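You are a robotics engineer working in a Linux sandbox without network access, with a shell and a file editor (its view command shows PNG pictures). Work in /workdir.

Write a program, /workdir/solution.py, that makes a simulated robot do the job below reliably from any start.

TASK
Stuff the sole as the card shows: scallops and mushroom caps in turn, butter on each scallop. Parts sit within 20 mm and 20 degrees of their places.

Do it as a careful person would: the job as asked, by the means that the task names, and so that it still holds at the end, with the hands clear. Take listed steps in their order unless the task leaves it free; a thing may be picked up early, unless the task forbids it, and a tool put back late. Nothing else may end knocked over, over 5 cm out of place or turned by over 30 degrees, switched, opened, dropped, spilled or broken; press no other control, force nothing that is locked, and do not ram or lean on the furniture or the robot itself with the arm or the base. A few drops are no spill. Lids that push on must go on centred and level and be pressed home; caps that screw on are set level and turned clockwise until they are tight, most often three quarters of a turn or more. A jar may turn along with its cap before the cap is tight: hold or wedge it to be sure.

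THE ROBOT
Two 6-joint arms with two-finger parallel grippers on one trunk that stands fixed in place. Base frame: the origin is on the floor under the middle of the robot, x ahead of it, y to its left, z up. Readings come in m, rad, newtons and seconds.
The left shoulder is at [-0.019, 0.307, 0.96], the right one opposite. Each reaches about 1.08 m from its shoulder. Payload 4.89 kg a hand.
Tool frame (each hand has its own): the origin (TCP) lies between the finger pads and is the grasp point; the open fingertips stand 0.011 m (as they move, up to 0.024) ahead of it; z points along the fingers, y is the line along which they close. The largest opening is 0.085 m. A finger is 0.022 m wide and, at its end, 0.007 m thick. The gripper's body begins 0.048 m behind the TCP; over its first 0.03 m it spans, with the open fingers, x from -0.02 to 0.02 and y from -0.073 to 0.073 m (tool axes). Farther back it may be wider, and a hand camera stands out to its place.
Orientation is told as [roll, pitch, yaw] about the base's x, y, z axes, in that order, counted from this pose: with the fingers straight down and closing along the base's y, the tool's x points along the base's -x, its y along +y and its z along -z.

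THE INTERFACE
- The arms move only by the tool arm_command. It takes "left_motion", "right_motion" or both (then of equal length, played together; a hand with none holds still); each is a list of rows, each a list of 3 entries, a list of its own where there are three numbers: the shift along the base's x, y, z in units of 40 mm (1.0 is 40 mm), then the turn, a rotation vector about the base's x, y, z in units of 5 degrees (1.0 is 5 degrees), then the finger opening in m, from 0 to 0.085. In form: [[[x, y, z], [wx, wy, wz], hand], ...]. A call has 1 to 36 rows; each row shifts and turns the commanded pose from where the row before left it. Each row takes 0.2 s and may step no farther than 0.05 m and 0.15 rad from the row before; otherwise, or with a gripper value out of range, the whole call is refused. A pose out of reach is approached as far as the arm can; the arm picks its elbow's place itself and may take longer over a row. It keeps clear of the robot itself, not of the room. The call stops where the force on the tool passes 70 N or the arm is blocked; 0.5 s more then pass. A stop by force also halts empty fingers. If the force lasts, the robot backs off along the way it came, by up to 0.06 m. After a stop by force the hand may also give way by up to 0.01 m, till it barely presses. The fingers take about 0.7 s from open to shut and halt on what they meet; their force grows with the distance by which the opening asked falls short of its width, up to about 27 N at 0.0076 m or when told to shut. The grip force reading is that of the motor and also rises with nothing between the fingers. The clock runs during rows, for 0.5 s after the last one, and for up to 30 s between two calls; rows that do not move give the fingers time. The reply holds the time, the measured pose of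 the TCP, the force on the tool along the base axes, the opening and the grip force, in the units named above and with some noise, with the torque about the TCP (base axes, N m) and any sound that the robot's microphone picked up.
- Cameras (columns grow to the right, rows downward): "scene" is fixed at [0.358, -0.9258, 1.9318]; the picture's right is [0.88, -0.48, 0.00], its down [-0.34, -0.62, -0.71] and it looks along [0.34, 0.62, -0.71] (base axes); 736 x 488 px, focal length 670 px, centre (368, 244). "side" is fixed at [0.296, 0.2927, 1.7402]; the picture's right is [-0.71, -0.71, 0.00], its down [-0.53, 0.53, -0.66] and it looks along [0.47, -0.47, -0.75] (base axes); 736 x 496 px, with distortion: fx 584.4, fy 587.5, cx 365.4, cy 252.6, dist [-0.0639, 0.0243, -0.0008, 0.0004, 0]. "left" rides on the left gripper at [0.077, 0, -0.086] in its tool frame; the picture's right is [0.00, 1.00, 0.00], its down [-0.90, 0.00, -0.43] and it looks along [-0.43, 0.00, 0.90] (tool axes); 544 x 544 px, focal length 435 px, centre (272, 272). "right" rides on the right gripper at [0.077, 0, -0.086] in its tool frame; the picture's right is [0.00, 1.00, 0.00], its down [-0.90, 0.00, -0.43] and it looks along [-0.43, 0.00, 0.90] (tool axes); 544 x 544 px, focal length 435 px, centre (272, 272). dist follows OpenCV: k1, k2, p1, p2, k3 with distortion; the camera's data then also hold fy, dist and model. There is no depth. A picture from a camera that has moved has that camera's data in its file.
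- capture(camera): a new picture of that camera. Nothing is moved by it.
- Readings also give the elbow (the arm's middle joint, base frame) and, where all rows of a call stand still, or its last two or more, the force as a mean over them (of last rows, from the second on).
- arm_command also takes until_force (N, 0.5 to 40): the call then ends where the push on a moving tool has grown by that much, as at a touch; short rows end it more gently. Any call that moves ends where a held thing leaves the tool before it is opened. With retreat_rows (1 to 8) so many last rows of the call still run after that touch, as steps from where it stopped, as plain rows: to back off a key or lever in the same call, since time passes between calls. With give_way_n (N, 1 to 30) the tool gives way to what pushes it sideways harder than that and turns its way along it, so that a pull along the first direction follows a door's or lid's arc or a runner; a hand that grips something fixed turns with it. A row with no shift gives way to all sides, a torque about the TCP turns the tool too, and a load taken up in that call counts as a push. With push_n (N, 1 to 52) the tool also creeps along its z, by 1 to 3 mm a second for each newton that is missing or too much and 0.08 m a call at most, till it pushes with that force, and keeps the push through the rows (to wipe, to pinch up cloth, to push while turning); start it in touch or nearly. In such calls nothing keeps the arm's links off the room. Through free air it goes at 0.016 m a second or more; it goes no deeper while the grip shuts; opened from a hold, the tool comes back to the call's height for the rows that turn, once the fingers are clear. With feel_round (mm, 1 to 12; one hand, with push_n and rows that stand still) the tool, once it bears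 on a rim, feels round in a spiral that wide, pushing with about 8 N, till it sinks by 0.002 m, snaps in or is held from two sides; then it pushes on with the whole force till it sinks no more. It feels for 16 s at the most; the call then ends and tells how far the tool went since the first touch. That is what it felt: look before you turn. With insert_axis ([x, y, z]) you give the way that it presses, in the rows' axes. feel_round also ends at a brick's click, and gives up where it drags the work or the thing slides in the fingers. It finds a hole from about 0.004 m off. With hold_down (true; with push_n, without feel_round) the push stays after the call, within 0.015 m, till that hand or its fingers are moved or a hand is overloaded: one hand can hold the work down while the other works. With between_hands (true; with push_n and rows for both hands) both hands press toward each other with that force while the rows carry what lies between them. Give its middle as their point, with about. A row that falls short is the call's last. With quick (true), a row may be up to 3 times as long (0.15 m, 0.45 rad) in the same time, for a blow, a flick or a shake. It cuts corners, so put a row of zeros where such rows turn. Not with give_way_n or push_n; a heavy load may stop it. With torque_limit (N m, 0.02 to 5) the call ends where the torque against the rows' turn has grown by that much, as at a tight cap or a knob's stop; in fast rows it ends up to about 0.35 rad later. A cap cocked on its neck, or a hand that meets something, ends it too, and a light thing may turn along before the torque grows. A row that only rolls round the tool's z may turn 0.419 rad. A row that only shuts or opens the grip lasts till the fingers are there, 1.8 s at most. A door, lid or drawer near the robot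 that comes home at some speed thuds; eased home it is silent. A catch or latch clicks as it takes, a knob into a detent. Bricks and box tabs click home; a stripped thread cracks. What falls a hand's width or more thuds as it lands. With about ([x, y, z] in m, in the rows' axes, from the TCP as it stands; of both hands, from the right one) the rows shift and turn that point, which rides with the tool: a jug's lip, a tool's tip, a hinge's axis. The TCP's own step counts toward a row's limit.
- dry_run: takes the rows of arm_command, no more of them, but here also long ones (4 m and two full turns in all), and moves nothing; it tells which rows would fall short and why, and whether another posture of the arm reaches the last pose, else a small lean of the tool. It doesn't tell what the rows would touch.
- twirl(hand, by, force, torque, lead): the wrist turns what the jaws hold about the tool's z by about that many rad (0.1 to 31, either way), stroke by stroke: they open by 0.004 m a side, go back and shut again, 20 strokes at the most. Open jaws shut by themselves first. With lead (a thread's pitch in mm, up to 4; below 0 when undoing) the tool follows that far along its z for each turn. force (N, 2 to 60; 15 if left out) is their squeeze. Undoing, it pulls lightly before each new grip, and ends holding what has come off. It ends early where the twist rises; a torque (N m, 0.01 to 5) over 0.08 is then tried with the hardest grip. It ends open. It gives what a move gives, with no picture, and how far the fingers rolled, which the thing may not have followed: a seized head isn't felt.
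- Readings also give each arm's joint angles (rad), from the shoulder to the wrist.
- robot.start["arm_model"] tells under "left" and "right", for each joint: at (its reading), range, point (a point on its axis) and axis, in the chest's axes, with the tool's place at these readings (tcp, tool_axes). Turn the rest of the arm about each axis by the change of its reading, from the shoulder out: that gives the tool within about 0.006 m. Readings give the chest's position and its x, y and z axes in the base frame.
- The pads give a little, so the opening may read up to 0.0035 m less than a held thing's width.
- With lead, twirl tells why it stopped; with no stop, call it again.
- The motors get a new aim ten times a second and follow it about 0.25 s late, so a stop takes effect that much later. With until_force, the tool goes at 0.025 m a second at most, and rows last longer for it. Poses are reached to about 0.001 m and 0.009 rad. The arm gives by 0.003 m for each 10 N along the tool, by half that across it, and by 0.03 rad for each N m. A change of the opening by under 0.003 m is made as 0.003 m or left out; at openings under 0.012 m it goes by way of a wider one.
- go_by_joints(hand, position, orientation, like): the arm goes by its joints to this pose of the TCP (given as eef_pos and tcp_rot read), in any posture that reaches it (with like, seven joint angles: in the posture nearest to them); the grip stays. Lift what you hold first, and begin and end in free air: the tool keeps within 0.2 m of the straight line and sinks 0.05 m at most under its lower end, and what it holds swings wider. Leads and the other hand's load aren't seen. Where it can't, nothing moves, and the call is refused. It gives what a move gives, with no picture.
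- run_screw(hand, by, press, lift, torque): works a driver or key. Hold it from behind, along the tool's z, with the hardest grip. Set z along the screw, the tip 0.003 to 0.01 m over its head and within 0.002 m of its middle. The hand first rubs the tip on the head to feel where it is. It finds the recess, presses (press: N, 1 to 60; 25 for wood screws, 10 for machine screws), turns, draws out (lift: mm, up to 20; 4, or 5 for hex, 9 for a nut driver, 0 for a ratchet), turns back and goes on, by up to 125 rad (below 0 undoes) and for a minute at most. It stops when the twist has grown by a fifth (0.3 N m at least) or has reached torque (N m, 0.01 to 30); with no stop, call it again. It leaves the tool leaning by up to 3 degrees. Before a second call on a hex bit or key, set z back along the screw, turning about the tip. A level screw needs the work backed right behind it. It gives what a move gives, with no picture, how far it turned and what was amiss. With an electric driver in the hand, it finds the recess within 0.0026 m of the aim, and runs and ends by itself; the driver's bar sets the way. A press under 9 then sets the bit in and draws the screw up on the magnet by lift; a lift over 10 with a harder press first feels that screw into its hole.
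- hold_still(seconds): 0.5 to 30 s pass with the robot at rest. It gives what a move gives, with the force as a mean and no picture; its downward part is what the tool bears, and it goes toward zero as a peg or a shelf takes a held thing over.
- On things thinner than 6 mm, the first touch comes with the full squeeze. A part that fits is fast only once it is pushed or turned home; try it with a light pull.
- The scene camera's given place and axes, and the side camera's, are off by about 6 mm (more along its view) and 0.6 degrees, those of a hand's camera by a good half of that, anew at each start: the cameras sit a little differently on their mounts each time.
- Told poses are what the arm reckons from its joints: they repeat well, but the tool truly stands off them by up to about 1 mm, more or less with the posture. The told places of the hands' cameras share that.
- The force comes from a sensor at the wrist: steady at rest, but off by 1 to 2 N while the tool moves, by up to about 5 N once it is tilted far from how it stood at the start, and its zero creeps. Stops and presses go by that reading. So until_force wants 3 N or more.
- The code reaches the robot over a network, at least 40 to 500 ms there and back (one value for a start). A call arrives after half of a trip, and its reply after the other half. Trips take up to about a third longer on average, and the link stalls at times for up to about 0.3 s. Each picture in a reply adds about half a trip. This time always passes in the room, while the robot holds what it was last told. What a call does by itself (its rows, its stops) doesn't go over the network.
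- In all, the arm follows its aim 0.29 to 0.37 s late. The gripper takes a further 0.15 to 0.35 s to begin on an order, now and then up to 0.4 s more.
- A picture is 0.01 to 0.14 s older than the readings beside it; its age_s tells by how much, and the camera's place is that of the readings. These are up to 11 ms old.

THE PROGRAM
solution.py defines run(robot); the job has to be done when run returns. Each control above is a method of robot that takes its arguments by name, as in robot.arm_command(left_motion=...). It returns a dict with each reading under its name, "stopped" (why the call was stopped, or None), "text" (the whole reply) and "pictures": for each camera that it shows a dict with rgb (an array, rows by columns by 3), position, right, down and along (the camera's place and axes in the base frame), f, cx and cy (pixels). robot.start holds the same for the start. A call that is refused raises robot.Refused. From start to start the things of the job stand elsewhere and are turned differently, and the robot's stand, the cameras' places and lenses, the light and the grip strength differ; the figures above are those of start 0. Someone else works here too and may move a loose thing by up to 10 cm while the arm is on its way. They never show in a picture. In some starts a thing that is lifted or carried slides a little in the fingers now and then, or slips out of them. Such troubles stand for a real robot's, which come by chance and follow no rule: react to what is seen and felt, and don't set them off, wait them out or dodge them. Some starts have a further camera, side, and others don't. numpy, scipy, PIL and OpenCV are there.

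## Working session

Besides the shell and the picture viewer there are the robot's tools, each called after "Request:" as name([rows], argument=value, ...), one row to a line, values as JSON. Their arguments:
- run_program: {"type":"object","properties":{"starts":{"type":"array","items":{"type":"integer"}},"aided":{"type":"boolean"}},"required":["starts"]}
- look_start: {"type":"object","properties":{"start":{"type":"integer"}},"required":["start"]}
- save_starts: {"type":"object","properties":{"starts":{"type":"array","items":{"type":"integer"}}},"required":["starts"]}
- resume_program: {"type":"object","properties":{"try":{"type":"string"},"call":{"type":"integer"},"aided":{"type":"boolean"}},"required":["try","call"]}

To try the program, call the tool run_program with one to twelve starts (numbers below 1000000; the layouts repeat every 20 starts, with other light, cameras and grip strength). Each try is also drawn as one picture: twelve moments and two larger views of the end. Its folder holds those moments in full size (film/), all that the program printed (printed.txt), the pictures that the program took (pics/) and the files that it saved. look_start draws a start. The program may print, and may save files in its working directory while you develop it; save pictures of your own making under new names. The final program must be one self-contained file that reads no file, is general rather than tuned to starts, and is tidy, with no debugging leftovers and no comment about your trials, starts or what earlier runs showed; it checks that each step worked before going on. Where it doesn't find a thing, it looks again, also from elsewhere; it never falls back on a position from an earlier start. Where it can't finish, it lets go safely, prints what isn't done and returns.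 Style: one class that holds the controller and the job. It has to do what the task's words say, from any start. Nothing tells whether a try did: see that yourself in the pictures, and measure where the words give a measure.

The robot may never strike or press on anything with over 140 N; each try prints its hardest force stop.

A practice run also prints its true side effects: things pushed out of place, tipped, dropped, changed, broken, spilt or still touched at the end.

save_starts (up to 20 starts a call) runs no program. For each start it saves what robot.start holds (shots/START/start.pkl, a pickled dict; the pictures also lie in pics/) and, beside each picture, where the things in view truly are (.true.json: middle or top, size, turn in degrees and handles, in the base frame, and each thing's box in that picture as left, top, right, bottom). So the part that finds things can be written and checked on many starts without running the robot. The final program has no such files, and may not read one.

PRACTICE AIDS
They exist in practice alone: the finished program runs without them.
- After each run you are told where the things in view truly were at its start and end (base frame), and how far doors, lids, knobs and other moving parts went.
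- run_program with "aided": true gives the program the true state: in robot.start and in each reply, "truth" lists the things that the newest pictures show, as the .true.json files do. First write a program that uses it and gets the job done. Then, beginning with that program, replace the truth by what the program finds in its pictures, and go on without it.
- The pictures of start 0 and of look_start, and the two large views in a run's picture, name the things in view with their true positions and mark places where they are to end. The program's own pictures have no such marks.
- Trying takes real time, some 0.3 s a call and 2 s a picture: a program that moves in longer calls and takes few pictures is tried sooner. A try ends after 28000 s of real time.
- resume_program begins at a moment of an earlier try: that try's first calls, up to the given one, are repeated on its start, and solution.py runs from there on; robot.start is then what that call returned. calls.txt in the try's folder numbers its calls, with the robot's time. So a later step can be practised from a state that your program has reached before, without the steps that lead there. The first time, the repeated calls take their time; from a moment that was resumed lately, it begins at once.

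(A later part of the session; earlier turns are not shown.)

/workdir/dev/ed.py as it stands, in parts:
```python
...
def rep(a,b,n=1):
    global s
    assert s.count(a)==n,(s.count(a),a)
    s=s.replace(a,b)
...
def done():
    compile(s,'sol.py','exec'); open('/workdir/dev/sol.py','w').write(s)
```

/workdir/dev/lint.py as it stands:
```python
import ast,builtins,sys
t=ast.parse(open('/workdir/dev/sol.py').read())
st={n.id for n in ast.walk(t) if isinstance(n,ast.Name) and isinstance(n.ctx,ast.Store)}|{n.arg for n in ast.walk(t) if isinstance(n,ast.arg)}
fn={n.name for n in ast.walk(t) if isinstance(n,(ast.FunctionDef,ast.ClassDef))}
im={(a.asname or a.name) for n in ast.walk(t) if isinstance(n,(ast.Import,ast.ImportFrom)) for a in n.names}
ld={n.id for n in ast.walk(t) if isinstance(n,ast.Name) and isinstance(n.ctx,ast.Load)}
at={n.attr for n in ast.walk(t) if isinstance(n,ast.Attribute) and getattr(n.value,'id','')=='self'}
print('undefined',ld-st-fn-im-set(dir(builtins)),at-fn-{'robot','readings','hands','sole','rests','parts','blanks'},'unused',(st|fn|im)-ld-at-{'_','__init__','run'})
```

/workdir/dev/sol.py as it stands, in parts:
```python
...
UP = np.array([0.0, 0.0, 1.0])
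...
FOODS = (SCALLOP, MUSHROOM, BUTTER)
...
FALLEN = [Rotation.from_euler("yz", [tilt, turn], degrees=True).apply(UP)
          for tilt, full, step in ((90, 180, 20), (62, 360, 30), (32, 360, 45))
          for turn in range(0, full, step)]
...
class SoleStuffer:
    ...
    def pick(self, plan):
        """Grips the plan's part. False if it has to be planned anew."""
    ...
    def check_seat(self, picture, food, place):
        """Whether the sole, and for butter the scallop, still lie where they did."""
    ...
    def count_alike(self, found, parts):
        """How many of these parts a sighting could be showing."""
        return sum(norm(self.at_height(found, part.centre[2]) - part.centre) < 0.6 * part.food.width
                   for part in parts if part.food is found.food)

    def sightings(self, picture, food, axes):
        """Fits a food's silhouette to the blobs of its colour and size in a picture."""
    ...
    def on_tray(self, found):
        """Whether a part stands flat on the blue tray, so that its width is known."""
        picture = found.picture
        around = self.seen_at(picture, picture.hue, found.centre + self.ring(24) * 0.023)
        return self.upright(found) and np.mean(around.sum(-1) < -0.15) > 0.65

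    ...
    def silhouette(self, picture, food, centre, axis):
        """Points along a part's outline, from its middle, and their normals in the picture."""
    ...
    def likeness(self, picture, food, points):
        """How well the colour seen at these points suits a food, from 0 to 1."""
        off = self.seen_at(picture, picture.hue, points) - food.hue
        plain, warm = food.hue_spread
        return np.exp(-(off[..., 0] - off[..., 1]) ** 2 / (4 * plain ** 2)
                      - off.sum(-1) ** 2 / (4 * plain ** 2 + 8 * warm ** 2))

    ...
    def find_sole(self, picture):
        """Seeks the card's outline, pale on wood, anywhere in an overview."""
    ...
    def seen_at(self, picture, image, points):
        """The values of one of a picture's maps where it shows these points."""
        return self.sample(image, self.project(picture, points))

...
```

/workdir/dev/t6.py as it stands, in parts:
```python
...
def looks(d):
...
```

```bash
cd /workdir/dev; sed -n 480,1000p sol.py
```

```text
        self.parts = [other for other in self.parts if other is not part]

    # ------------------------------------------------------------ finding parts

    def find_parts(self, picture):
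        """Brings the list of parts up to date with an overview. Gives all that it sighted."""
        held = [hand.load.part for hand in self.hands if hand.load]
        feet = [self.foot(part) for part in self.parts]
        for part in self.parts:
            covered = any(norm(foot - part.centre - UP * 0.01) < 0.012 for foot in feet)
            if covered or self.among(part, held) or not self.in_view(picture, part.centre, 30):
                continue
            if not self.match(picture, part.food, part.centre, [part.axis], 0.004, 0.6):
                self.forget(part)
        sighted = []
        for axes, food in itertools.product(([UP], FALLEN), FOODS):
            if self.lacks(food):
                sighted += self.sightings(picture, food, axes)
                self.add_parts([found for found in sighted if found.edge > 0.93
                                and not self.count_alike(found, self.blanks)])
        return sighted

    def add_parts(self, sighted):
        """Fills the list of parts up with the best of the sightings."""
        def rank(found):
            return 0.3 * self.count_alike(found, self.blanks) - found.quality

        for found in sorted(sighted, key=rank):
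            if self.lacks(found.food) and not self.count_alike(found, self.parts):
                self.parts.append(Record(food=found.food, centre=found.centre, axis=found.axis,
                                         bad_yaws=[], settled=self.on_tray(found)))

    def lacks(self, food):
        return sum(part.food is food for part in self.parts) < food.count

    def count_alike(self, found, parts):
        """How many of these parts a sighting could be showing."""
        return sum(norm(self.at_height(found, part.centre[2]) - part.centre) < 0.6 * part.food.width
                   for part in parts if part.food is found.food)

    def sightings(self, picture, food, axes):
        """Fits a food's silhouette to the blobs of its colour and size in a picture."""
        seeds = self.ground_grid(picture, WORKTOP, food.width / 4)
        seeds[:, 2] = self.ground(seeds) + food.height / 2
        core, around = (seeds[:, None] + self.ring(12) * food.width * r for r in (0.2, 0.75))
        tone = self.seen_at(picture, picture.tones, core).mean(1, keepdims=True)
        contrast = np.tanh(norm(self.seen_at(picture, picture.tones, around) - tone, axis=-1) / 0.2)
        blob = np.minimum(self.likeness(picture, food, core).mean(-1), 0.5) * contrast.mean(-1) ** 3
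        fits = [self.match(picture, food, seeds[i], axes, food.width / 5, 0.75)
                for i in np.argsort(-blob)[:20 + 200 // len(axes)] if blob[i] > 0.05]
        return list(filter(None, fits))

    def ground(self, spots):
        """The rough height of what things stand on: the worktop, rising to the sole."""
        if self.sole is None:
            return WORKTOP
        away = norm(spots[..., :2] - self.sole[:2], axis=-1)
        return np.interp(away, [0.11, 0.23], [self.sole[2], WORKTOP])

    def on_tray(self, found):
        """Whether a part stands flat on the blue tray, so that its width is known."""
        picture = found.picture
        around = self.seen_at(picture, picture.hue, found.centre + self.ring(24) * 0.023)
        return self.upright(found) and np.mean(around.sum(-1) < -0.15) > 0.65

    def match(self, picture, food, guesses, axes, spread, least=0.8, rail=None):
        """The best fit of a food's silhouette near the guesses; None if too little shows."""
        fits = [self.fit_part(picture, food, guess, axis, spread, least, rail)
                for guess in np.atleast_2d(guesses) for axis in axes]
        best = max(filter(None, fits), key=lambda fit: fit.quality, default=None)
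        if best and food is SCALLOP and self.sole is not None and rail is None:
            if norm(self.at_height(best, self.sole[2]) - self.on_sole(self.sole, SNOUT)) < 0.022:
                return None
        return best

    def fit_part(self, picture, food, centre, axis, spread, least, rail):
        """Shifts a silhouette onto the picture's edges, along a rail only if one is given."""
        if axis[2] < 0.95:
            least += 0.1
        ray = centre - picture.eye
        pixels_per_mm = picture.f / norm(ray) / 1000

        def edge(centres, image, gap, softness):
            pixels = self.project(picture, centres[..., None, :] + rim)
            across, along = (norm(self.sample(image, pixels + gap * way)
                                  - self.sample(image, pixels - gap * way), axis=-1)
                             for way in (normals, normals[:, ::-1] * [1, -1]))
            return np.tanh(np.maximum(across - along, 0) / softness).mean(-1)

        def colour(centres, scales=(0.4, 0.8), kind=food):
            points = np.concatenate([rim[::4] * scale for scale in scales])
            return self.likeness(picture, kind, centres[..., None, :] + points).mean(-1)

        def rough(centres):
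            return (edge(centres, picture.tones, max(2, 1.5 * pixels_per_mm), 0.15)
                    + 0.4 * colour(centres) - 0.2 * colour(centres, [1.25]))

        rim, normals = self.silhouette(picture, food, centre, axis)
        ways = LEVEL if rail is None else rail[None]
        centre, score = self.climb(rough, centre, ways * 0.0015, 1, round(spread / 0.0015))
        if score < least - 0.25:
            return None
        steps = np.vstack([LEVEL, 6 * ray / norm(ray)]) if rail is None else ways
        rim, normals = self.silhouette(picture, food, centre, axis)
        gap = max(1.5, 0.7 * pixels_per_mm)
        centre, _ = self.climb(lambda c: edge(c, picture.tones, gap, 0.3), centre, steps * 7e-4, 2)
        centre, _ = self.climb(lambda c: edge(c, picture.rgb, 1, 40), centre, steps * 3e-4, 3)
        share = edge(centre, picture.tones, 2, 0.1)
        likeliest = max(colour(centre, kind=kind) for kind in FOODS)
        if share < least or colour(centre) < max(0.15, likeliest):
            return None
        stable = np.interp(abs(axis[2]), [0, 0.15, 0.99, 1], [0.07, 0, 0, 0.2])
        quality = share + edge(centre, picture.tones, 1.5, 0.5) + 0.3 * colour(centre) + stable
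        return Record(food=food, centre=centre, axis=axis, picture=picture, edge=share,
                      quality=quality)

    def silhouette(self, picture, food, centre, axis):
        """Points along a part's outline, from its middle, and their normals in the picture."""
        turn = Rotation.align_vectors([axis], [UP])[0]
        rings = [self.ring(32) * radius + UP * height for radius, height in food.profile]
        points = turn.apply(np.concatenate(rings)) / 1000
        pixels = self.project(picture, centre + points)
        hull = cv2.convexHull(pixels.astype(np.float32), returnPoints=False)[:, 0]
        rim = self.spaced(points[hull], pixels[hull], 48)
        return rim, self.normals(self.project(picture, centre + rim))

    def likeness(self, picture, food, points):
        """How well the colour seen at these points suits a food, from 0 to 1."""
        off = self.seen_at(picture, picture.hue, points) - food.hue
        plain, warm = food.hue_spread
        return np.exp(-(off[..., 0] - off[..., 1]) ** 2 / (4 * plain ** 2)
                      - off.sum(-1) ** 2 / (4 * plain ** 2 + 8 * warm ** 2))

    @staticmethod
    def span(part, way, axis=None):
        """A part's extent along a direction."""
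        along = (part.axis if axis is None else axis) @ way
        radii, heights = np.transpose(part.food.profile) / 1000
        round_share = radii * np.sqrt(abs(1 - along ** 2))
        return max(round_share + heights * along) + max(round_share - heights * along)

    @staticmethod
    def upright(part):
        return part.axis[2] > 0.95

    def foot(self, part):
        return part.centre - UP * self.span(part, UP) / 2

    @staticmethod
    def at_height(found, height):
        """A sighting's middle, slid along its line of sight to a known height."""
        eye = found.picture.eye
        return eye + (found.centre - eye) * (height - eye[2]) / (found.centre - eye)[2]

    # --------------------------------------------------------- finding the sole

    def find_sole(self, picture):
        """Seeks the card's outline, pale on wood, anywhere in an overview."""
        spots = self.ground_grid(picture, WORKTOP + 0.035, 0.015)
        wood = self.seen_at(picture, picture.wood, spots[:, None] + self.ring(8) * 0.035)
        poses = np.array([[*spot, heading] for spot in spots[wood.mean(-1) < 0.4]
                          for heading in np.radians(range(-180, 180, 10))])
        if not len(poses):
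            return False
        scores = np.concatenate([self.sole_contrast(picture, some, 0.014, 32)
                                 for some in np.array_split(poses, 12)])
        pose, quality = max((self.fit_sole(picture, poses[i]) for i in np.argsort(-scores)[:4]),
                            key=lambda fit: fit[1])
        if quality < 0.5:
            return False
        if any(self.occupant(*step) for step in RECIPE):
            ends = np.array([[-2, 0], [2, 0]]) * PLACE_PITCH
            shift = self.on_sole(pose, ends) - self.on_sole(self.sole, ends)
            if norm(shift[:, :2], axis=1).max() < 0.008:
                return True
        self.sole = pose
        self.find_rests(picture)
        return True

    def fit_sole(self, picture, pose, free_height=True):
        steps = np.diag([1.0, 1.0, 2.0, 7.0])[[0, 1, 2, 3] if free_height else [0, 1, 3]]
        for gap, step, rounds in ((0.008, 0.005, 2), (0.003, 0.002, 2), (0.0015, 0.0006, 2)):
            pose, _ = self.climb(lambda p, gap=gap: self.sole_contrast(picture, p, gap),
                                 pose, steps * step, rounds)
        return pose, self.sole_contrast(picture, pose, 0.004)

    def sole_contrast(self, picture, poses, gap, count=128):
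        """Per pose: how much more wood is seen just outside the outline than just inside."""
        outline = self.spaced(SOLE_OUTLINE, SOLE_OUTLINE, count)
        inside, outside = (self.on_sole(poses, outline + side * self.normals(outline))
                           - UP * OUTLINE_DEPTH for side in (gap, -gap))
        seen = self.in_view(picture, outside, 2)
        contrast = (self.seen_at(picture, picture.wood, outside)
                    - self.seen_at(picture, picture.wood, inside))
        enough = count * (0.8 if picture.eye[2] > WORKTOP + 0.27 else 0.15)
        return (contrast * seen).sum(-1) / np.maximum(seen.sum(-1), enough)

    def find_rests(self, picture):
        """Lists spots of bare board, preferring those near both arms."""
        spots = self.ground_grid(picture, self.sole[2] - BOARD_DEPTH, 0.006)
        disc = np.concatenate([self.ring(24) * radius for radius in (0.015, 0.028, 0.04)])
        bare = self.seen_at(picture, picture.wood, spots[:, None] + disc).mean(-1)
        far = np.max([norm((spots - hand.shoulder)[:, :2], axis=1) for hand in self.hands], 0)
        usable = (bare > 0.7) & (far < 0.96)
        self.rests = list(spots[usable][np.argsort((2 * far - bare)[usable])])

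    @staticmethod
    def on_sole(pose, points):
        """Points of the card's drawing in the base frame, for one pose or many."""
        x, y, z, heading = np.moveaxis(pose, -1, 0)[..., None]
        cos, sin = np.cos(heading), np.sin(heading)
        along, aside = points.T
        x, y = x + cos * along - sin * aside, y + sin * along + cos * aside
        return np.stack(np.broadcast_arrays(x, y, z), -1)

    # ----------------------------------------------------------------- pictures

    def look(self, spot, hand=None):
        """An overview of a spot of the worktop, from as nearly above as the arm can get."""
        target = np.r_[spot, WORKTOP]
        hand = hand or min(self.hands, key=lambda h: norm(target - h.shoulder) + 0.02 * h.parked)
        yaw = np.arctan2(*(target - hand.shoulder)[1::-1])
        for pitch in np.radians(range(16, -30, -3)):
            pose = np.r_[target, 0.0, pitch, yaw]
            pose[:3] -= self.tool_axes(pose) @ (CAMERA_PLACE + 0.4 * CAMERA_VIEW)
            if self.reaches(hand, pose, 0.025):
                break
        if hand.load:
            self.move(hand, pose, CARRY_STEP)
        else:
            self.travel(hand, pose, WIDE_OPEN)
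        return self.capture(hand)

    def capture(self, hand):
        """A picture of a hand's camera, with its true place and the maps made of it."""
        shot = self.robot.capture(camera=hand.name)["pictures"][hand.name]
        picture = Record(
            rgb=cv2.GaussianBlur(np.asarray(shot["rgb"], np.float32), (0, 0), 1.2),
            eye=np.array(shot["position"]),
            axes=np.array([shot["right"], shot["down"], shot["along"]]),
            f=shot["f"], middle=np.array([shot["cx"], shot["cy"]]),
            opening=self.readings[hand.name + "_opening"])
        logs = np.log(picture.rgb + 4)
        hue = logs[..., :2] - logs[..., 1:]
        if picture.opening > WIDE_OPEN - 0.001:
            self.calibrate(hand, picture)
            greys = self.sample(hue, picture.middle + picture.f * GREY_LINKS)
            hand.colour_cast = 0.75 * np.median(greys, axis=0)
        picture.eye = picture.eye + hand.mount[:3] @ picture.axes
        picture.axes = Rotation.from_rotvec(UP * hand.mount[3]).as_matrix() @ picture.axes
        picture.hue = hue - hand.colour_cast
        picture.tones = np.dstack([logs.mean(-1), 2.7 * picture.hue])
        picture.wood = np.clip((picture.hue.sum(-1) - 0.24) / 0.25, 0, 1)
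        return picture

    def calibrate(self, hand, picture):
        """Learns the camera's shift and roll on its mount from the open fingers' edges."""
        pose = self.measured(hand.name)
        points, normals = [], []
        for side, (start, end) in itertools.product((1, -1), PAD_EDGES):
            edge = (np.linspace(start, end, 12) + [0, picture.opening / 2, 0]) * [1, side, 1]
            edge = pose[:3] + edge @ self.tool_axes(pose).T
            dx, dy = np.diff(self.project(picture, edge[[0, -1]]), axis=0)[0]
            points.append((edge - picture.eye) @ picture.axes.T)
            normals += [side * np.array([dy, -dx]) / np.hypot(dx, dy)] * len(edge)
        points, normals = np.concatenate(points), np.array(normals)

        def contrast(mounts, image, gap):
            seen = points - mounts[:, None, :3]
            seen += mounts[:, None, 3:] * np.cross(UP, seen)
            pixels = seen[..., :2] / seen[..., 2:] * picture.f + picture.middle
            return np.tanh(self.sample(image, pixels + gap * normals)
                           - self.sample(image, pixels - gap * normals)).mean(-1)

        grey = picture.rgb.mean(-1) / 200
        shade = np.log(grey + 0.04) / 0.6
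        steps = np.diag([0.001, 0.001, 0.0016, 0.008])
        mount, _ = self.climb(lambda m: contrast(m, shade, 5), np.zeros(4), steps[:3] * 1.4, 1, 8)
        mount, quality = self.climb(lambda m: contrast(m, shade, 3), mount, steps, 2)
        if quality > hand.mount_quality:
            hand.mount, _ = self.climb(lambda m: contrast(m, grey, 1), mount, steps * 0.3, 4)
            hand.mount_quality = quality

    @staticmethod
    def project(picture, points):
        seen = (points - picture.eye) @ picture.axes.T
        return seen[..., :2] / np.maximum(seen[..., 2:], 0.01) * picture.f + picture.middle

    def in_view(self, picture, points, margin):
        """Whether points lie so many pixels inside the picture and clear of the fingers."""
        pixels = self.project(picture, points) - picture.middle
        between = picture.f * (0.31 if picture.opening > 0.08 else 0.0)
        above = picture.f * 0.12
        clear = (pixels[..., 1] < above - margin) | (np.abs(pixels[..., 0]) < between - margin)
        return clear & np.all(np.abs(pixels) < picture.middle - margin, -1)

    def ground_grid(self, picture, height, pitch):
        """The points of a level grid that a picture shows."""
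        ticks = np.arange(-0.5, 0.5, pitch)
        x, y = np.meshgrid(picture.eye[0] + ticks, picture.eye[1] + ticks)
        points = np.c_[x.ravel(), y.ravel(), np.full(x.size, height)]
        return points[self.in_view(picture, points, 12)]

    def seen_at(self, picture, image, points):
        """The values of one of a picture's maps where it shows these points."""
        return self.sample(image, self.project(picture, points))

    @staticmethod
    def sample(image, pixels):
        """An image's values at pixel places given in an array of any shape."""
        flat = pixels.reshape(-1, 2).astype(np.float32) - 0.5
        table = np.resize(flat, (len(flat) // 1024 + 1, 1024, 2))
        values = cv2.remap(image, table, None, cv2.INTER_LINEAR, borderMode=cv2.BORDER_REPLICATE)
        values = values.reshape(-1, *image.shape[2:])[:len(flat)]
        return values.reshape(pixels.shape[:-1] + image.shape[2:])

    @staticmethod
    def climb(score, start, steps, rounds, extent=2):
        """Maximises a score on a grid of the steps that is halved each round."""
        counts = itertools.product(range(-extent, extent + 1), repeat=len(steps))
        grid = np.array(list(counts)) @ steps
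        for level in range(rounds):
            trials = start + grid / 2 ** level
            scores = score(trials)
            start = trials[scores.argmax()]
        return start, scores.max()

    @staticmethod
    def ring(count):
        angles = np.arange(count) * 2 * np.pi / count
        return np.c_[np.cos(angles), np.sin(angles), np.zeros(count)]

    @staticmethod
    def spaced(points, trace, count):
        """Points of a closed line, evenly spaced along its trace."""
        lengths = np.r_[0, np.cumsum(norm(np.roll(trace, -1, 0) - trace, axis=1))]
        marks = np.arange(count) * lengths[-1] / count
        closed = np.vstack([points, points[0]])
        return np.transpose([np.interp(marks, lengths, column) for column in closed.T])

    @staticmethod
    def normals(trace):
        dx, dy = (np.roll(trace, -1, 0) - np.roll(trace, 1, 0)).T
        return np.c_[dy, -dx] / np.hypot(dx, dy)[:, None]

    # --------------------------------------------------------------------- arms

    def describe_hand(self, name):
        model = self.robot.start["arm_model"][name]
        points, axes = np.array(model["point"]), np.array(model["axis"])
        return Record(
            name=name, aim=self.measured(name), opening=WIDE_OPEN, load=None, parked=False,
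            mount=np.zeros(4), mount_quality=0.4, colour_cast=0.0,
            shoulder=points[0] + self.readings["chest position"],
            offset=(points[5] - points[0]) @ axes[1],
            length=sum(norm(np.cross(points[b] - points[a], axes[1])) for a, b in ((1, 3), (3, 4))),
            wrist=norm(np.cross(points[6] - points[5], axes[6])),
            tool=abs((model["tcp"] - points[5]) @ axes[6]))

    def reaches(self, hand, pose, slack=0.008):
        """Whether the arm gets to a pose with its elbow still a little bent."""
        fingers = self.tool_axes(pose)[:, 2]
        wrist = pose[:3] - hand.tool * fingers - hand.shoulder
        swing = np.arctan2(wrist[1], wrist[0]) - np.arcsin(hand.offset / max(norm(wrist[:2]), 0.2))
        hinge = np.array([-np.sin(swing), np.cos(swing), 0.0])
        link = np.cross(fingers, hinge)
        stretch = norm(wrist - hand.offset * hinge - hand.wrist * link / norm(link))
        return stretch < hand.length - slack

    def measured(self, name):
        return np.r_[self.readings[name + "_eef_pos"], self.readings[name + "_tcp_rot"]]

    @staticmethod
    def tool_axes(pose):
        return Rotation.from_euler("xyz", pose[3:]).as_matrix() @ FINGERS_DOWN

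    @staticmethod
    def raised(pose, height):
        return pose + np.r_[UP * height, 0, 0, 0]

    def grip_pose(self, spot, pitch, yaw, opening):
        """The pose at which the fingertips stand on both sides of a spot, at its height."""
        pose = np.r_[spot, 0.0, pitch, yaw]
        finger_length = np.sqrt(0.0575 ** 2 - (opening / 2 - 0.005) ** 2) - 0.0333
        pose[:3] += UP * 0.0075 * abs(np.sin(pitch)) - self.tool_axes(pose)[:, 2] * finger_length
        return pose

    def put_pose(self, hand, spot, pitch, yaw):
        """The pose at which the held part's lowest point is at a spot."""
        pose, load = np.r_[spot, 0.0, pitch, yaw], hand.load
        axes = self.tool_axes(pose)
        pose[:3] += UP * self.span(load.part, UP, axes @ load.axis) / 2 - axes @ load.offset
        return pose

    def park(self, hand):
        if not hand.parked:
            self.rise(hand)
            self.move(hand, np.r_[hand.shoulder + [0.45, 0.0, 0.2], 0, 0, 0])
            hand.parked = True

    def rise(self, hand):
        """Lifts a hand straight up if it is down among the parts."""
        lacking = self.ground(hand.aim) + HOVER - hand.aim[2]
        if lacking > 0:
            self.move(hand, self.raised(hand.aim, lacking + 0.02), CARRY_STEP)

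    def travel(self, hand, pose, opening):
        """Takes an empty hand to a pose, with the other arm out of the way."""
        for other in self.hands:
            if other is not hand:
                self.park(other)
        self.rise(hand)
        hand.parked, hand.opening = False, opening
        self.move(hand, pose)

    def move(self, hand, pose, step=FREE_STEP):
        """Goes to a pose, arching over what lies between as high as the arm reaches.

        False if the hand falls short, or if its load is felt to leave it.
        """
        for height in (CRUISE, HOVER, HOVER / 2):
            path = self.line(hand.aim, pose, step)
            ramps = [end[2] + norm(path[:, :2] - end[:2], axis=1) for end in (hand.aim, pose)]
            arch = np.minimum(self.ground(path) + height, np.minimum(*ramps))
            path[:, 2] = np.maximum(path[:, 2], arch)
            if self.follow(hand, [*path, pose]) and hand.load:
                return False
            if np.array_equal(hand.aim, pose):
                return True
        return False

    def feel_down(self, hand, depth, step=FEEL_STEP):
        """Sinks by at most this depth. True if the hand touched something."""
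        start = hand.aim
        stopped = self.follow(hand, self.line(start, self.raised(start, -depth), step),
                              until_force=TOUCH_FORCE)
        if stopped and "row's line" in stopped:
            hand.aim = self.raised(start, hand.aim[2] - start[2])
        return bool(stopped)

    def set_fingers(self, hand, opening):
        hand.opening = opening
        self.follow(hand, [hand.aim])

    @staticmethod
    def line(start, end, step):
        count = max(norm(end[:3] - start[:3]) / step, norm(end[3:] - start[3:]) / TURN_STEP)
        return np.linspace(start, end, int(count) + 2)[1:]

    def follow(self, hand, poses, **options):
        """Sends a hand through poses, one to a row. Gives why it was stopped, or None."""
        rows = []
        for last, pose in zip([hand.aim, *poses], poses):
            turn = Rotation.from_matrix(self.tool_axes(pose) @ self.tool_axes(last).T)
            rows.append([((pose - last)[:3] / 0.04).tolist(),
                         (turn.as_rotvec(degrees=True) / 5).tolist(), float(hand.opening)])
        for first in range(0, len(rows), MOST_ROWS):
            motion = {hand.name + "_motion": rows[first:first + MOST_ROWS]}
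            self.readings = self.robot.arm_command(**motion, **options)
            stopped, reached = self.readings["stopped"], self.measured(hand.name)
            hand.aim = poses[:first + MOST_ROWS][-1]
            if stopped or norm(reached[:3] - hand.aim[:3]) > 0.004:
                hand.aim = reached
                break
        if stopped and not options and "left the tool" not in stopped:
            raise RuntimeError(f"the {hand.name} arm was held up: {stopped}")
        return stopped


def run(robot):
    SoleStuffer(robot).run()
```

```bash
cd /workdir/dev; cat wrap.py fault.py ed.py ev.sh brief.sh; cat t6.py; ls ../runs
```

```text
import time, traceback
TRUTH=[]
class Spy:
    def __init__(s,r): s.r=r
    def __getattr__(s,n): return getattr(s.r,n)
    def capture(s,**k):
        r=s.r.capture(**k); TRUTH[:]=[t for t in r.get('truth') or [] if t['name'] in [f.name for f in FOODS]]; return r
class Logged(SoleStuffer):
    def __init__(s,robot): super().__init__(Spy(robot))
def _t(t): return '%s%s/%d'%(t['name'][0],[round(v*1000) for v in t['centre']],t['tilt'])
def _f(v):
    if isinstance(v,np.ndarray) and v.size<8: return str((v*1000).round(1).tolist()).replace('.0,',',').replace('.0]',']')
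    if isinstance(v,float): return '%.4f'%v
    if isinstance(v,Record):
        d=v.__dict__
        if 'rgb' in d: return 'pic'
        if 'name' in d: return d['name'][:5]
        if 'pick' in d: return 'plan(%s %s -> %s pick %.0f/%.0f put %s cost %.1f)'%(v.hand.name,_f(v.part),_f(v.spot),np.degrees(v.pick.pitch),np.degrees(v.pick.yaw),v.put and np.degrees([v.put.pitch,v.put.yaw]).round(),v.cost)
        if 'food' in d: return v.food.name[0]+('' if v.axis[2]>.95 else '~')+('' if v.settled else '?')+_f(v.centre)
    return str(v)[:70]
LOG=[]
def _wrap(n):
    f=getattr(SoleStuffer,n)
    def g(s,*a,**k):
        head=n+' '+' '.join(_f(x) for x in a); t=time.process_time(); old=list(s.parts)
        r=f(s,*a,**k); R=s.readings; x=''
        if n=='follow' and not(r and 'as was asked' not in r): return r
        if n=='find_parts': x='%d new %s missed %s'%(len(s.parts),' '.join(_f(p) for p in s.parts if not s.among(p,old)),' '.join(_t(t) for t in TRUTH if s.in_view(a[0],np.array(t['centre']),20) and all(norm(t['centre']-p.centre)>.025 or p.food.name!=t['name'] for p in s.parts)))
        if n=='find_sole': x=_f(s.sole)
        if n=='check_part': x=(_f(a[1])+'/%.0f'%np.degrees(np.arccos(a[1].axis[2])) if s.among(a[1],s.parts) else 'GONE')+''.join(' T'+_t(t) for t in sorted(TRUTH,key=lambda t:norm(t['centre']-a[1].centre))[:1])
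        if n=='grip': x='%.4f %.4f %.1f'%(a[0].opening,R[a[0].name+'_opening'],R[a[0].name+'_grasp_force'])
        if n=='still_holds' and a[0].load: x=_f(a[0].load.offset)+' %.1f'%R[a[0].name+'_grasp_force']
        if n=='feel_down': x=_f(a[0].aim[:3])
        LOG.append('%.0f %s => %s %s (%.1fs)'%(R['t'],head,_f(r),x,time.process_time()-t)); return r
    setattr(Logged,n,g)
for n in 'follow look find_parts find_sole check_part check_seat grip still_holds feel_down pick'.split(): _wrap(n)
def run(robot):
    try: (Faulty if 'Faulty' in globals() else Logged)(robot).run()
    except Exception: LOG.append(traceback.format_exc()); print(traceback.format_exc()[-600:])
    LOG.append('END '+' '.join(map(_t,TRUTH)))
    open('log.txt','w').write('\n'.join(LOG)+'\n')


class Faulty(Logged):
    """Drops parts on the way, and doubts the seat once."""
    def __init__(s,robot):
        super().__init__(robot)
        s.rng=np.random.default_rng(int(np.asarray(robot.start['pictures']['scene']['rgb']).sum())%99991+SEED)
        s.n=0; s.drops=set(s.rng.choice(9,DROPS,replace=False)); s.m=0; s.doubt=s.rng.integers(8)
    def check_seat(s,*a):
        s.m+=1
        return super().check_seat(*a) and s.m-1!=s.doubt
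    def follow(s,hand,poses,**o):
        if hand.load and not o and norm(poses[-1][:2]-hand.aim[:2])>.08 and poses[-1][2]<1.05 and hand.aim[2]<1.05:
            s.n+=1
            if s.n-1 in s.drops:
                k=int(np.clip(s.rng.uniform(-.2,1.1)*len(poses),1,len(poses)-2)); w=hand.opening
                super().follow(hand,poses[:k]); hand.opening=w+.005
                super().follow(hand,[hand.aim,poses[k],poses[k+1],poses[k+1]]); LOG.append('DROP %s at %s'%(hand.load.part.food.name,_f(hand.aim[:3])))
                hand.opening=w; super().follow(hand,[hand.aim]); return 'the held thing left the tool'
        return super().follow(hand,poses,**o)
SEED=0; DROPS=3
s=open('/workdir/dev/sol.py').read()
def rep(a,b,n=1):
    global s
    assert s.count(a)==n,(s.count(a),a)
    s=s.replace(a,b)
def between(a,b,new):
    global s
    i=s.index(a); k=s.index(b,i)
    s=s[:i]+new+s[k:]
def done():
    compile(s,'sol.py','exec'); open('/workdir/dev/sol.py','w').write(s)
for d in "$@"; do echo "== $d"; grep -E "DROP|END|GONE|~|follow|find_parts.*(new [smb]|missed [smb])|check_seat.*False|pick.*False|grip.*(False|0.0045)|Error" $d/log.txt | sed -E 's/ \([0-9.]+s\)//; s/ => None//; s/ pic//; s/([0-9]{2})\.[0-9]([],])/\1\2/g; s/, /,/g' | tail -n +2 | cut -c1-190; done
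for d in "$@"; do echo "$d grips: $(grep ' grip ' $d/log.txt | awk '{printf "%s%s/%.1f/%s ", substr($4,1,1),($8=="True"?"":"FAIL"),($5-$9)*1000,$11}') held: $(grep still_holds $d/log.txt | awk '{printf "%s%s ", $6,$9}' | tr -d '[')"; grep -E "follow|check_seat.*False|pick.*False|Traceback" $d/log.txt | sed 's/\.0\([],]\)/\1/g' | cut -c1-170; done
# all sightings in overview pictures -> stats and montage of the weak / off-tray ones
from t5 import *
from multiprocessing import Pool
def looks(d):
    r=Fake(); j=SoleStuffer(r); seen=[]
    for f in sorted(glob.glob(d+'/pics/*.png')):
        c=json.load(open(f[:-3]+'json'))
        if '/000_' in f or c['position'][2]<1.17 or sum(norm(np.subtract(c['position'],q))<.02 for q in seen)>=1: continue
        seen.append(c['position']); c['rgb']=np.array(Image.open(f).convert('RGB')); name=f.split('_')[-1][:-4]
        h=[h for h in j.hands if h.name==name][0]
        A=np.array([c['right'],c['down'],c['along']]); u,_,v=np.linalg.svd(A.T@np.array([[0,1,0],[-.902,0,-.431],[-.431,0,.902]])); T=u@v
        j.readings={name+'_eef_pos':c['position']-T@CAMERA_PLACE,name+'_tcp_rot':Rotation.from_matrix(T@FINGERS_DOWN).as_euler('xyz'),name+'_opening':.0851}
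        r.p=c; yield j,j.capture(h),c['rgb']
def one(d):
    out=[]
    for k,(j,pic,raw) in enumerate(looks(d)):
        if j.sole is None: j.find_sole(pic)
        for f in FOODS:
            got=[]
            for s in sorted(j.sightings(pic,f,[UP])+j.sightings(pic,f,FALLEN),key=lambda s:-s.quality):
                if not j.count_alike(s,got):
                    got.append(s); out.append((d[8:],k,f.name[0],j.on_tray(s),s.edge,crop(j,pic,raw,s.centre,[(f,s.centre,s.axis)],32,1.5,'%s%s %.2f %.1f'%(f.name[0],'' if j.upright(s) else '~',s.edge,s.quality))))
    return out
if __name__=='__main__':
    with Pool(2) as P: O=sum(P.map(one,sorted(sum((glob.glob('../runs/'+a) for a in sys.argv[1:]),[])),1),[])
    pickle.dump(O,open('/tmp/O.pkl','wb'))
    print('on tray, first look:',[sum(o[3] for o in O if o[0]==d and o[1]==0) for d in sorted({o[0] for o in O})],'min edge',min(o[4] for o in O if o[3]))
    G=sorted([o for o in O if not o[3]],key=lambda o:(o[2],-o[4])); print(len(G))
    mont([o[5] for o in G[::1+len(G)//161]],16,'/tmp/m.png')
002_start5
003_start16
004_start16
005_start16
006_start16
006_start3
006_start6
007_start1
007_start14
007_start15
007_start6
008_start107
008_start128
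008_start149
008_start170
008_start22
008_start43
008_start64
008_start85
009_start33
009_start36
010_start14
010_start2
011_start14
011_start2
012_start149
012_start2
012_start201
012_start205
012_start219
012_start6
013_start222
013_start230
013_start236
013_start243
014_start222
015_start230
015_start236
015_start243
015_start252
```

View /workdir/start0/pics/000_side.png

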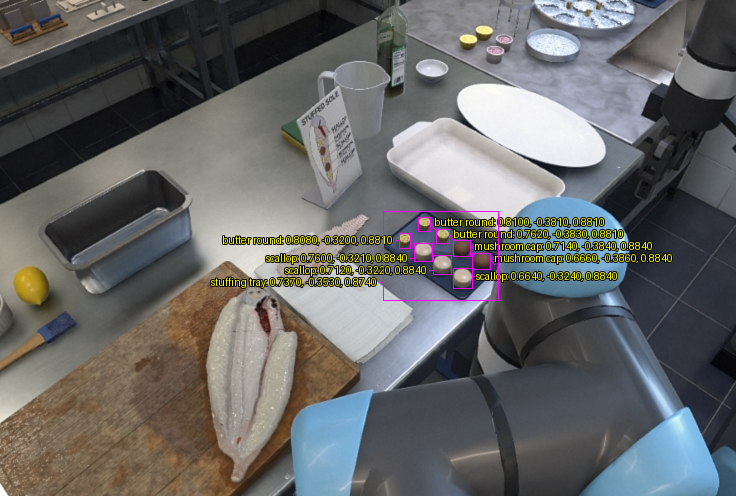

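View /tmp/m.png

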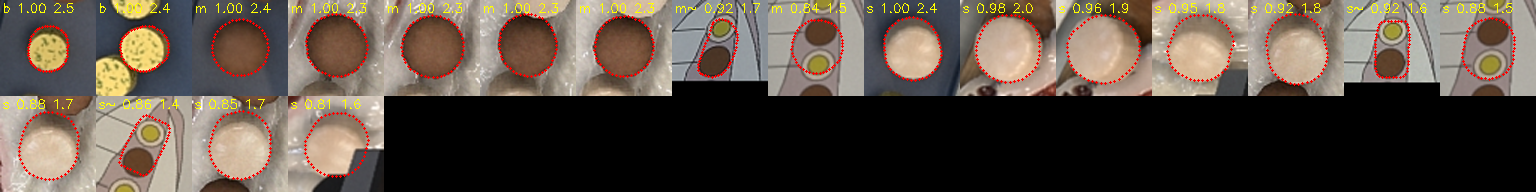

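```bash
cd /workdir/dev; cat t5.py; cat ../shots/0/pics/*side*.true.json 2>/dev/null | head -c 2500; ls ../shots | head -30
```

```text
from t1 import *
import json,re
from PIL import Image
def replay(d):
    """yields (j,hand,pic,raw,logline) using the log's order"""
    r=Fake(); j=SoleStuffer(r)
    F=[f for f in sorted(glob.glob(d+'/pics/*.png')) if '/000_' not in f]
    L=[]; lines=open(d+'/log.txt').read().split('\n')
    for a,l in enumerate(lines):
        w=l.split()
        if len(w)<2: continue
        if w[1] in('look','check_part','still_holds'): L.append(l)
        if w[1]=='feel_down' and w[3]=='0.0490': L.append('0 down')
    for f,l in zip(F,L):
        c=json.load(open(f[:-3]+'json')); c['rgb']=np.array(Image.open(f).convert('RGB')); name=f.split('_')[-1][:-4]
        h=[h for h in j.hands if h.name==name][0]
        A=np.array([c['right'],c['down'],c['along']]); M=np.array([[0,1,0],[-.902,0,-.431],[-.431,0,.902]])
        T=A.T@M; u,_,v=np.linalg.svd(T); T=u@v
        j.readings={name+'_eef_pos':c['position']-T@CAMERA_PLACE,name+'_tcp_rot':Rotation.from_matrix(T@FINGERS_DOWN).as_euler('xyz'),name+'_opening':.0851 if ' look ' in l else .04}
        r.p=c
        yield j,h,j.capture(h),c['rgb'],l
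def crop(j,pic,raw,X,fits,half=110,sc=1.2,txt=''):
    u=j.project(pic,X); x0,y0=int(u[0])-half,int(u[1])-half
    im=np.pad(raw,((200,200),(200,200),(0,0)))
    c=cv2.resize(im[y0+200:y0+200+2*half,x0+200:x0+200+2*half],None,fx=sc,fy=sc,interpolation=cv2.INTER_CUBIC).copy()
    for (f,C,ax),col in zip(fits,[(255,0,0),(0,255,255),(0,255,0)]):
        rim,n=j.silhouette(pic,f,C,ax)
        for w in j.project(pic,C+rim): cv2.circle(c,(int((w[0]-x0)*sc),int((w[1]-y0)*sc)),1,col,-1)
    cv2.putText(c,txt,(2,12),0,.42,(255,255,0),1); return c
if __name__=='__main__':
    ims=[]
    for d in('../runs/011_start2','../runs/011_start14'):
        for j,h,pic,raw,l in replay(d):
            if 'check_part' in l: f={'s':SCALLOP,'m':MUSHROOM,'b':BUTTER}[l.split()[3][0]]
            if 'still_holds' in l:
                o=np.array(eval(re.search(r'\[.*\]',l).group()))/1000
                if abs(o[0])<.004: continue
                pose=j.measured(h.name); ax=j.tool_axes(pose); X=pose[:3]+ax@[0,0,o[2]]
                r=j.match(pic,f,X,[UP],.008,plane=ax.T[::2],least=.6)
                ims.append(crop(j,pic,raw,X,[(f,X,UP)]+([(f,r.centre,UP)] if r else []),txt='%s %.2f'%(((r.centre-X)@ax*1000).round(),r.edge) if r else ''))
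            if 'check_part' in l and 'False' in l and len(ims)<18:
                X=np.array(eval(re.search(r'\[.*?\]',l).group()))/1000
                r=j.fit_part(pic,f,X,UP,.015,None)
                hue=j.sample(pic.hue,j.project(pic,X+j.ring(8)*.008)).mean(0)
                ims.append(crop(j,pic,raw,X,[(f,X,UP)],txt='%s %s'%(hue,r and r.edge)))
    mont(ims,6,'/tmp/m.png')
{"time_s": 0.0, "things": [{"name": "scallop", "centre": [0.664, -0.324, 0.884], "size": [0.034, 0.034, 0.021], "yaw": -88.0, "tilt": 0, "foot_top_z": [0.874, 0.895], "box": [453, 268, 472, 288]}, {"name": "mushroom cap", "centre": [0.666, -0.386, 0.884], "size": [0.034, 0.034, 0.021], "yaw": -88.0, "tilt": 0, "foot_top_z": [0.874, 0.895], "box": [472, 253, 490, 269]}, {"name": "scallop", "centre": [0.712, -0.322, 0.884], "size": [0.034, 0.034, 0.021], "yaw": -88.0, "tilt": 0, "foot_top_z": [0.874, 0.895], "box": [433, 255, 451, 274]}, {"name": "mushroom cap", "centre": [0.714, -0.384, 0.884], "size": [0.034, 0.034, 0.021], "yaw": -88.0, "tilt": 0, "foot_top_z": [0.874, 0.895], "box": [453, 240, 470, 256]}, {"name": "scallop", "centre": [0.76, -0.321, 0.884], "size": [0.034, 0.034, 0.021], "yaw": -88.0, "tilt": 0, "foot_top_z": [0.874, 0.895], "box": [414, 243, 432, 261]}, {"name": "butter round", "centre": [0.762, -0.383, 0.881], "size": [0.024, 0.024, 0.015], "yaw": -88.0, "tilt": 0, "foot_top_z": [0.874, 0.889], "box": [436, 229, 449, 243]}, {"name": "butter round", "centre": [0.808, -0.32, 0.881], "size": [0.024, 0.024, 0.015], "yaw": -88.0, "tilt": 0, "foot_top_z": [0.874, 0.889], "box": [399, 233, 410, 248]}, {"name": "butter round", "centre": [0.81, -0.381, 0.881], "size": [0.024, 0.024, 0.015], "yaw": -88.0, "tilt": 0, "foot_top_z": [0.874, 0.889], "box": [418, 217, 430, 231]}, {"name":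 "stuffing tray", "centre": [0.737, -0.353, 0.874], "size": [0.136, 0.206, 0.009], "yaw": -88.0, "tilt": 0, "foot_top_z": [0.87, 0.879], "box": [383, 211, 498, 300]}]}0
1
10
11
12
13
14
15
16
17
18
19
2
3
4
5
6
7
8
9
```

```bash
cd /workdir/dev; cat > t7.py <<'EOF'
from t6 import *
def one(d):
    out=[]
    for k,(j,pic,raw) in enumerate(looks(d)):
        if j.sole is None: j.find_sole(pic)
        for f in FOODS:
            got=[]
            for s in sorted(j.sightings(pic,f,[UP])+j.sightings(pic,f,FALLEN),key=lambda s:-s.quality):
                if not j.count_alike(s,got):
                    got.append(s)
                    rim,n=j.silhouette(pic,f,s.centre,s.axis)
                    P=s.centre+np.concatenate([rim[::2]*a for a in (.25,.5,.7)])
                    T=j.seen_at(pic,pic.tones,P)
                    sd=T.std(0); col=j.likeness(pic,f,P).mean()
                    out.append((d[8:],k,f.name[0],j.on_tray(s),s.edge,s.quality,norm(sd),sd[0],col,s.centre.round(3),None if j.sole is None else j.sole.round(3)))
    return out
if __name__=='__main__':
    with Pool(2) as P: O=sum(P.map(one,sorted(sum((glob.glob('../runs/'+a) for a in sys.argv[1:]),[])),1),[])
    for c in 'smb':
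        A=np.array([o[4:9] for o in O if o[2]==c and o[3]]); print(c,len(A),A.min(0).round(2),A.max(0).round(2))
    for o in O:
        if not o[3]: print(o[0],o[1],o[2],np.round(o[4:9],2),o[9])
    for d in sorted({o[0] for o in O}): print(d,[o[10] for o in O if o[0]==d][-1])
EOF
time python t7.py '012_*' '015_*'
```

```text
s 44 [1.   2.31 0.05 0.03 0.76] [1.   2.46 0.19 0.18 0.97]
m 31 [0.83 2.1  0.11 0.06 0.72] [1.   2.46 0.21 0.19 0.96]
b 53 [0.98 2.33 0.08 0.05 0.48] [1.   2.48 0.3  0.29 0.97]
012_start2 0 m [0.92 1.74 0.76 0.33 0.28] [ 1.03 -0.36  0.88]
012_start6 0 s [0.88 1.53 0.84 0.32 0.18] [ 0.99 -0.31  0.88]
012_start6 0 m [0.84 1.52 0.85 0.32 0.16] [ 0.99 -0.31  0.88]
015_start230 0 s [0.92 1.56 0.8  0.34 0.23] [ 1.03 -0.3   0.88]
015_start236 4 s [0.98 2.01 0.09 0.06 0.85] [ 0.76 -0.07  0.92]
015_start236 6 s [0.96 1.92 0.15 0.1  0.81] [ 0.77 -0.07  0.92]
015_start236 6 s [0.81 1.58 0.17 0.15 0.75] [0.79 0.01 0.91]
015_start243 5 s [1.   2.37 0.13 0.12 0.91] [ 0.7  -0.22  0.89]
015_start243 5 m [1.   2.4  0.15 0.12 0.86] [ 0.66 -0.28  0.89]
015_start243 5 b [1.   2.46 0.16 0.14 0.92] [ 0.7  -0.28  0.88]
015_start243 6 s [0.95 1.82 0.16 0.15 0.95] [0.78 0.16 0.92]
015_start243 7 s [0.86 1.4  0.79 0.31 0.23] [ 0.98 -0.2   0.89]
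015_start243 7 b [1.   2.42 0.07 0.04 0.96] [ 0.73 -0.27  0.89]
015_start252 5 s [0.85 1.71 0.14 0.12 0.86] [0.77 0.06 0.92]
015_start252 5 s [0.88 1.67 0.24 0.22 0.83] [0.84 0.   0.92]
015_start252 5 m [1.   2.33 0.16 0.14 0.89] [0.81 0.03 0.92]
015_start252 5 m [1.   2.32 0.11 0.08 0.84] [0.74 0.08 0.92]
015_start252 6 s [0.92 1.84 0.2  0.18 0.87] [0.77 0.06 0.92]
015_start252 6 m [1.   2.33 0.13 0.11 0.86] [0.74 0.08 0.92]
015_start252 6 m [1.   2.31 0.18 0.16 0.9 ] [0.81 0.03 0.92]
012_start149 None
012_start2 [ 0.72  0.06  0.92 -0.7 ]
012_start201 None
012_start205 None
012_start219 None
012_start6 None
015_start230 [ 0.72  0.11  0.91 -0.71]
015_start236 [ 0.72  0.06  0.92 -0.71]
015_start243 [ 0.72  0.21  0.91 -0.7 ]
015_start252 [ 0.77  0.06  0.91 -0.7 ]
real	3m1.934s
user	5m54.803s
sys	0m0.843s
```

```bash
cd /workdir/dev; cat > /tmp/e.py <<'EOF'
import sys; sys.path.insert(0,'/workdir/dev')
from ed import *
rep('''        return list(filter(None, fits))

    def ground''','''        return [fit for fit in fits if fit and self.one_coloured(fit)]

    def one_coloured(self, found):
        """Whether a sighting is all of one colour, as the drawing on the card is not."""
        rim, _ = self.silhouette(found.picture, found.food, found.centre, found.axis)
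        inside = found.centre + np.concatenate([rim * scale for scale in (0.25, 0.5, 0.7)])
        return norm(self.seen_at(found.picture, found.picture.tones, inside).std(0)) < 0.5

    def ground''')
done()
EOF
python /tmp/e.py; python lint.py; cat > brief.sh <<'EOF'
for d in "$@"; do echo "$d grips: $(grep ' grip ' $d/log.txt | sed -E 's/\[[^]]*\]//' | awk '{printf "%s%s/%.1f/%s ", $4,($7=="True"?"":"FAIL"),($5-$8)*1000,$10}')"; grep -E "follow|check_seat.*False|pick.*False|GONE|Traceback" $d/log.txt | sed 's/\.0\([],]\)/\1/g' | cut -c1-170; done
EOF
cat sol.py wrap.py fault.py > ../solution.py
```

```text
undefined {'trouble'} set() unused set()
```

Request:
run_program(starts=[243,236,265], aided=true)

```text
start 243: the program ran to its end; ended at 624 s after 335 calls; force stops 0; side effects: none; picture: runs/016_start243/film.png
truly, at the start (base frame, m): scallop middle [0.608, -0.219, 0.884], turned -90.0 degrees; mushroom cap middle [0.608, -0.281, 0.884], turned -90.0 degrees; scallop middle [0.656, -0.219, 0.884], turned -90.0 degrees; mushroom cap middle [0.656, -0.281, 0.884], turned -90.0 degrees; scallop middle [0.704, -0.219, 0.884], turned -90.0 degrees; butter round middle [0.704, -0.281, 0.881], turned -90.0 degrees; butter round middle [0.752, -0.219, 0.881], turned -90.0 degrees; butter round middle [0.752, -0.281, 0.881], turned -90.0 degrees; stuffing tray middle [0.68, -0.25, 0.874], turned -90.0 degrees; boned sole middle [0.738, 0.179, 0.91]; oven dish middle [0.77, -0.45, 0.895], turned 0.0 degrees
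truly, at the end (base frame, m): scallop middle [0.721, 0.208, 0.924], turned -130.0 degrees; mushroom cap middle [0.749, 0.178, 0.924], turned -130.0 degrees; scallop middle [0.779, 0.155, 0.924], turned -130.0 degrees; mushroom cap middle [0.684, 0.227, 0.923], turned -147.0 degrees; scallop middle [0.656, 0.253, 0.923], turned 162.0 degrees; butter round middle [0.723, 0.21, 0.942], turned -102.0 degrees; butter round middle [0.781, 0.156, 0.942], turned -121.0 degrees; butter round middle [0.659, 0.26, 0.94], turned -55.0 degrees; stuffing tray middle [0.68, -0.25, 0.874], turned -90.0 degrees; oven dish middle [0.77, -0.45, 0.895], turned 0.0 degrees; wooden chopping board middle [0.764, 0.31, 0.886], turned -87.0 degrees; boned sole middle [0.739, 0.179, 0.91]
truly, parts that move: cloth drawer slides from 0 (shut) to 380 (open) mm: 0 at the start, 0 to 0 on the way, 0 at the end; wrapping drawer slides from 0 (shut) to 380 (open) mm: 0 at the start, 0 to 0 on the way, 0 at the end
The place on the sole looks different; looking at the whole again.
A mushroom cap is not where it was; looking for it.
The mushroom cap slipped out of the fingers.
A mushroom cap is not where it was; looking for it.
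The scallop slipped out of the fingers.
A scallop is not where it was; looking for it.
The butter round slipped out of the fingers.
A butter round is not where it was; looking for it.
The sole is stuffed as the card shows.

start 236: the program ran to its end; ended at 702 s after 346 calls; force stops 0; side effects: none; picture: runs/016_start236/film.png
truly, at the start (base frame, m): scallop middle [0.608, -0.369, 0.884], turned -90.0 degrees; mushroom cap middle [0.608, -0.431, 0.884], turned -90.0 degrees; scallop middle [0.656, -0.369, 0.884], turned -90.0 degrees; mushroom cap middle [0.656, -0.431, 0.884], turned -90.0 degrees; scallop middle [0.704, -0.369, 0.884], turned -90.0 degrees; butter round middle [0.704, -0.431, 0.881], turned -90.0 degrees; butter round middle [0.752, -0.369, 0.881], turned -90.0 degrees; butter round middle [0.752, -0.431, 0.881], turned -90.0 degrees; boned sole middle [0.738, 0.028, 0.91]; wooden chopping board middle [0.764, 0.159, 0.886], turned -87.0 degrees; stuffing tray middle [0.68, -0.4, 0.874], turned -90.0 degrees; white kitchen towel middle [0.767, -0.18, 0.874], its own corners [[0.62, -0.242, 0.876], [0.62, -0.117, 0.873], [0.63, -0.115, 0.88], [0.627, -0.236, 0.877]], 18% lying open
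truly, at the end (base frame, m): scallop middle [0.663, 0.106, 0.922], turned -130.0 degrees; mushroom cap middle [0.69, 0.081, 0.923], turned -131.0 degrees; scallop middle [0.721, 0.059, 0.924], turned -127.0 degrees; mushroom cap middle [0.751, 0.032, 0.924], turned -82.0 degrees; scallop middle [0.779, 0.008, 0.924], turned 161.0 degrees; butter round middle [0.723, 0.057, 0.942], turned -129.0 degrees; butter round middle [0.779, 0.009, 0.942], turned -130.0 degrees; butter round middle [0.665, 0.104, 0.94], turned -130.0 degrees; stuffing tray middle [0.68, -0.4, 0.874], turned -90.0 degrees; oven dish middle [0.77, -0.6, 0.895], turned 0.0 degrees; steel fish tray middle [0.795, 0.6, 0.881], turned 0.0 degrees
truly, parts that move: wrapping drawer slides from 0 (shut) to 380 (open) mm: 0 at the start, 0 to 0 on the way, 0 at the end
The scallop slipped out of the fingers.
A scallop is not where it was; looking for it.
The scallop slipped out of the fingers.
A scallop is not where it was; looking for it.
The place on the sole looks different; looking at the whole again.
The mushroom cap slipped out of the fingers.
A mushroom cap is not where it was; looking for it.
The sole is stuffed as the card shows.

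start 265: the program ran to its end; ended at 1009 s after 480 calls; force stops 0; side effects: none; picture: runs/016_start265/film.png
truly, at the start (base frame, m): scallop middle [0.761, -0.259, 0.884], turned -92.0 degrees; mushroom cap middle [0.758, -0.321, 0.884], turned -92.0 degrees; scallop middle [0.809, -0.26, 0.884], turned -92.0 degrees; mushroom cap middle [0.806, -0.322, 0.884], turned -92.0 degrees; scallop middle [0.857, -0.262, 0.884], turned -92.0 degrees; butter round middle [0.854, -0.324, 0.881], turned -92.0 degrees; butter round middle [0.904, -0.264, 0.881], turned -92.0 degrees; butter round middle [0.902, -0.326, 0.881], turned -92.0 degrees
truly, at the end (base frame, m): scallop middle [0.808, 0.207, 0.922], turned -170.0 degrees; mushroom cap middle [0.838, 0.181, 0.923], turned -172.0 degrees; scallop middle [0.868, 0.155, 0.924], turned -159.0 degrees; mushroom cap middle [0.899, 0.13, 0.924], turned -174.0 degrees; scallop middle [0.929, 0.105, 0.924], turned -172.0 degrees; butter round middle [0.869, 0.155, 0.942], turned -174.0 degrees; butter round middle [0.929, 0.103, 0.942], turned -165.0 degrees; butter round middle [0.807, 0.205, 0.94], turned -174.0 degrees; stuffing tray middle [0.831, -0.292, 0.874], turned -92.0 degrees
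truly, parts that move: cloth drawer slides from 0 (shut) to 380 (open) mm: 0 at the start, 0 to 0 on the way, 0 at the end; wrapping drawer slides from 0 (shut) to 380 (open) mm: 0 at the start, 0 to 0 on the way, 0 at the end
The scallop slipped out of the fingers.
A scallop is not where it was; looking for it.
The mushroom cap slipped out of the fingers.
A mushroom cap is not where it was; looking for it.
The place on the sole looks different; looking at the whole again.
The scallop slipped out of the fingers.
A scallop is not where it was; looking for it.
The sole is stuffed as the card shows.
```

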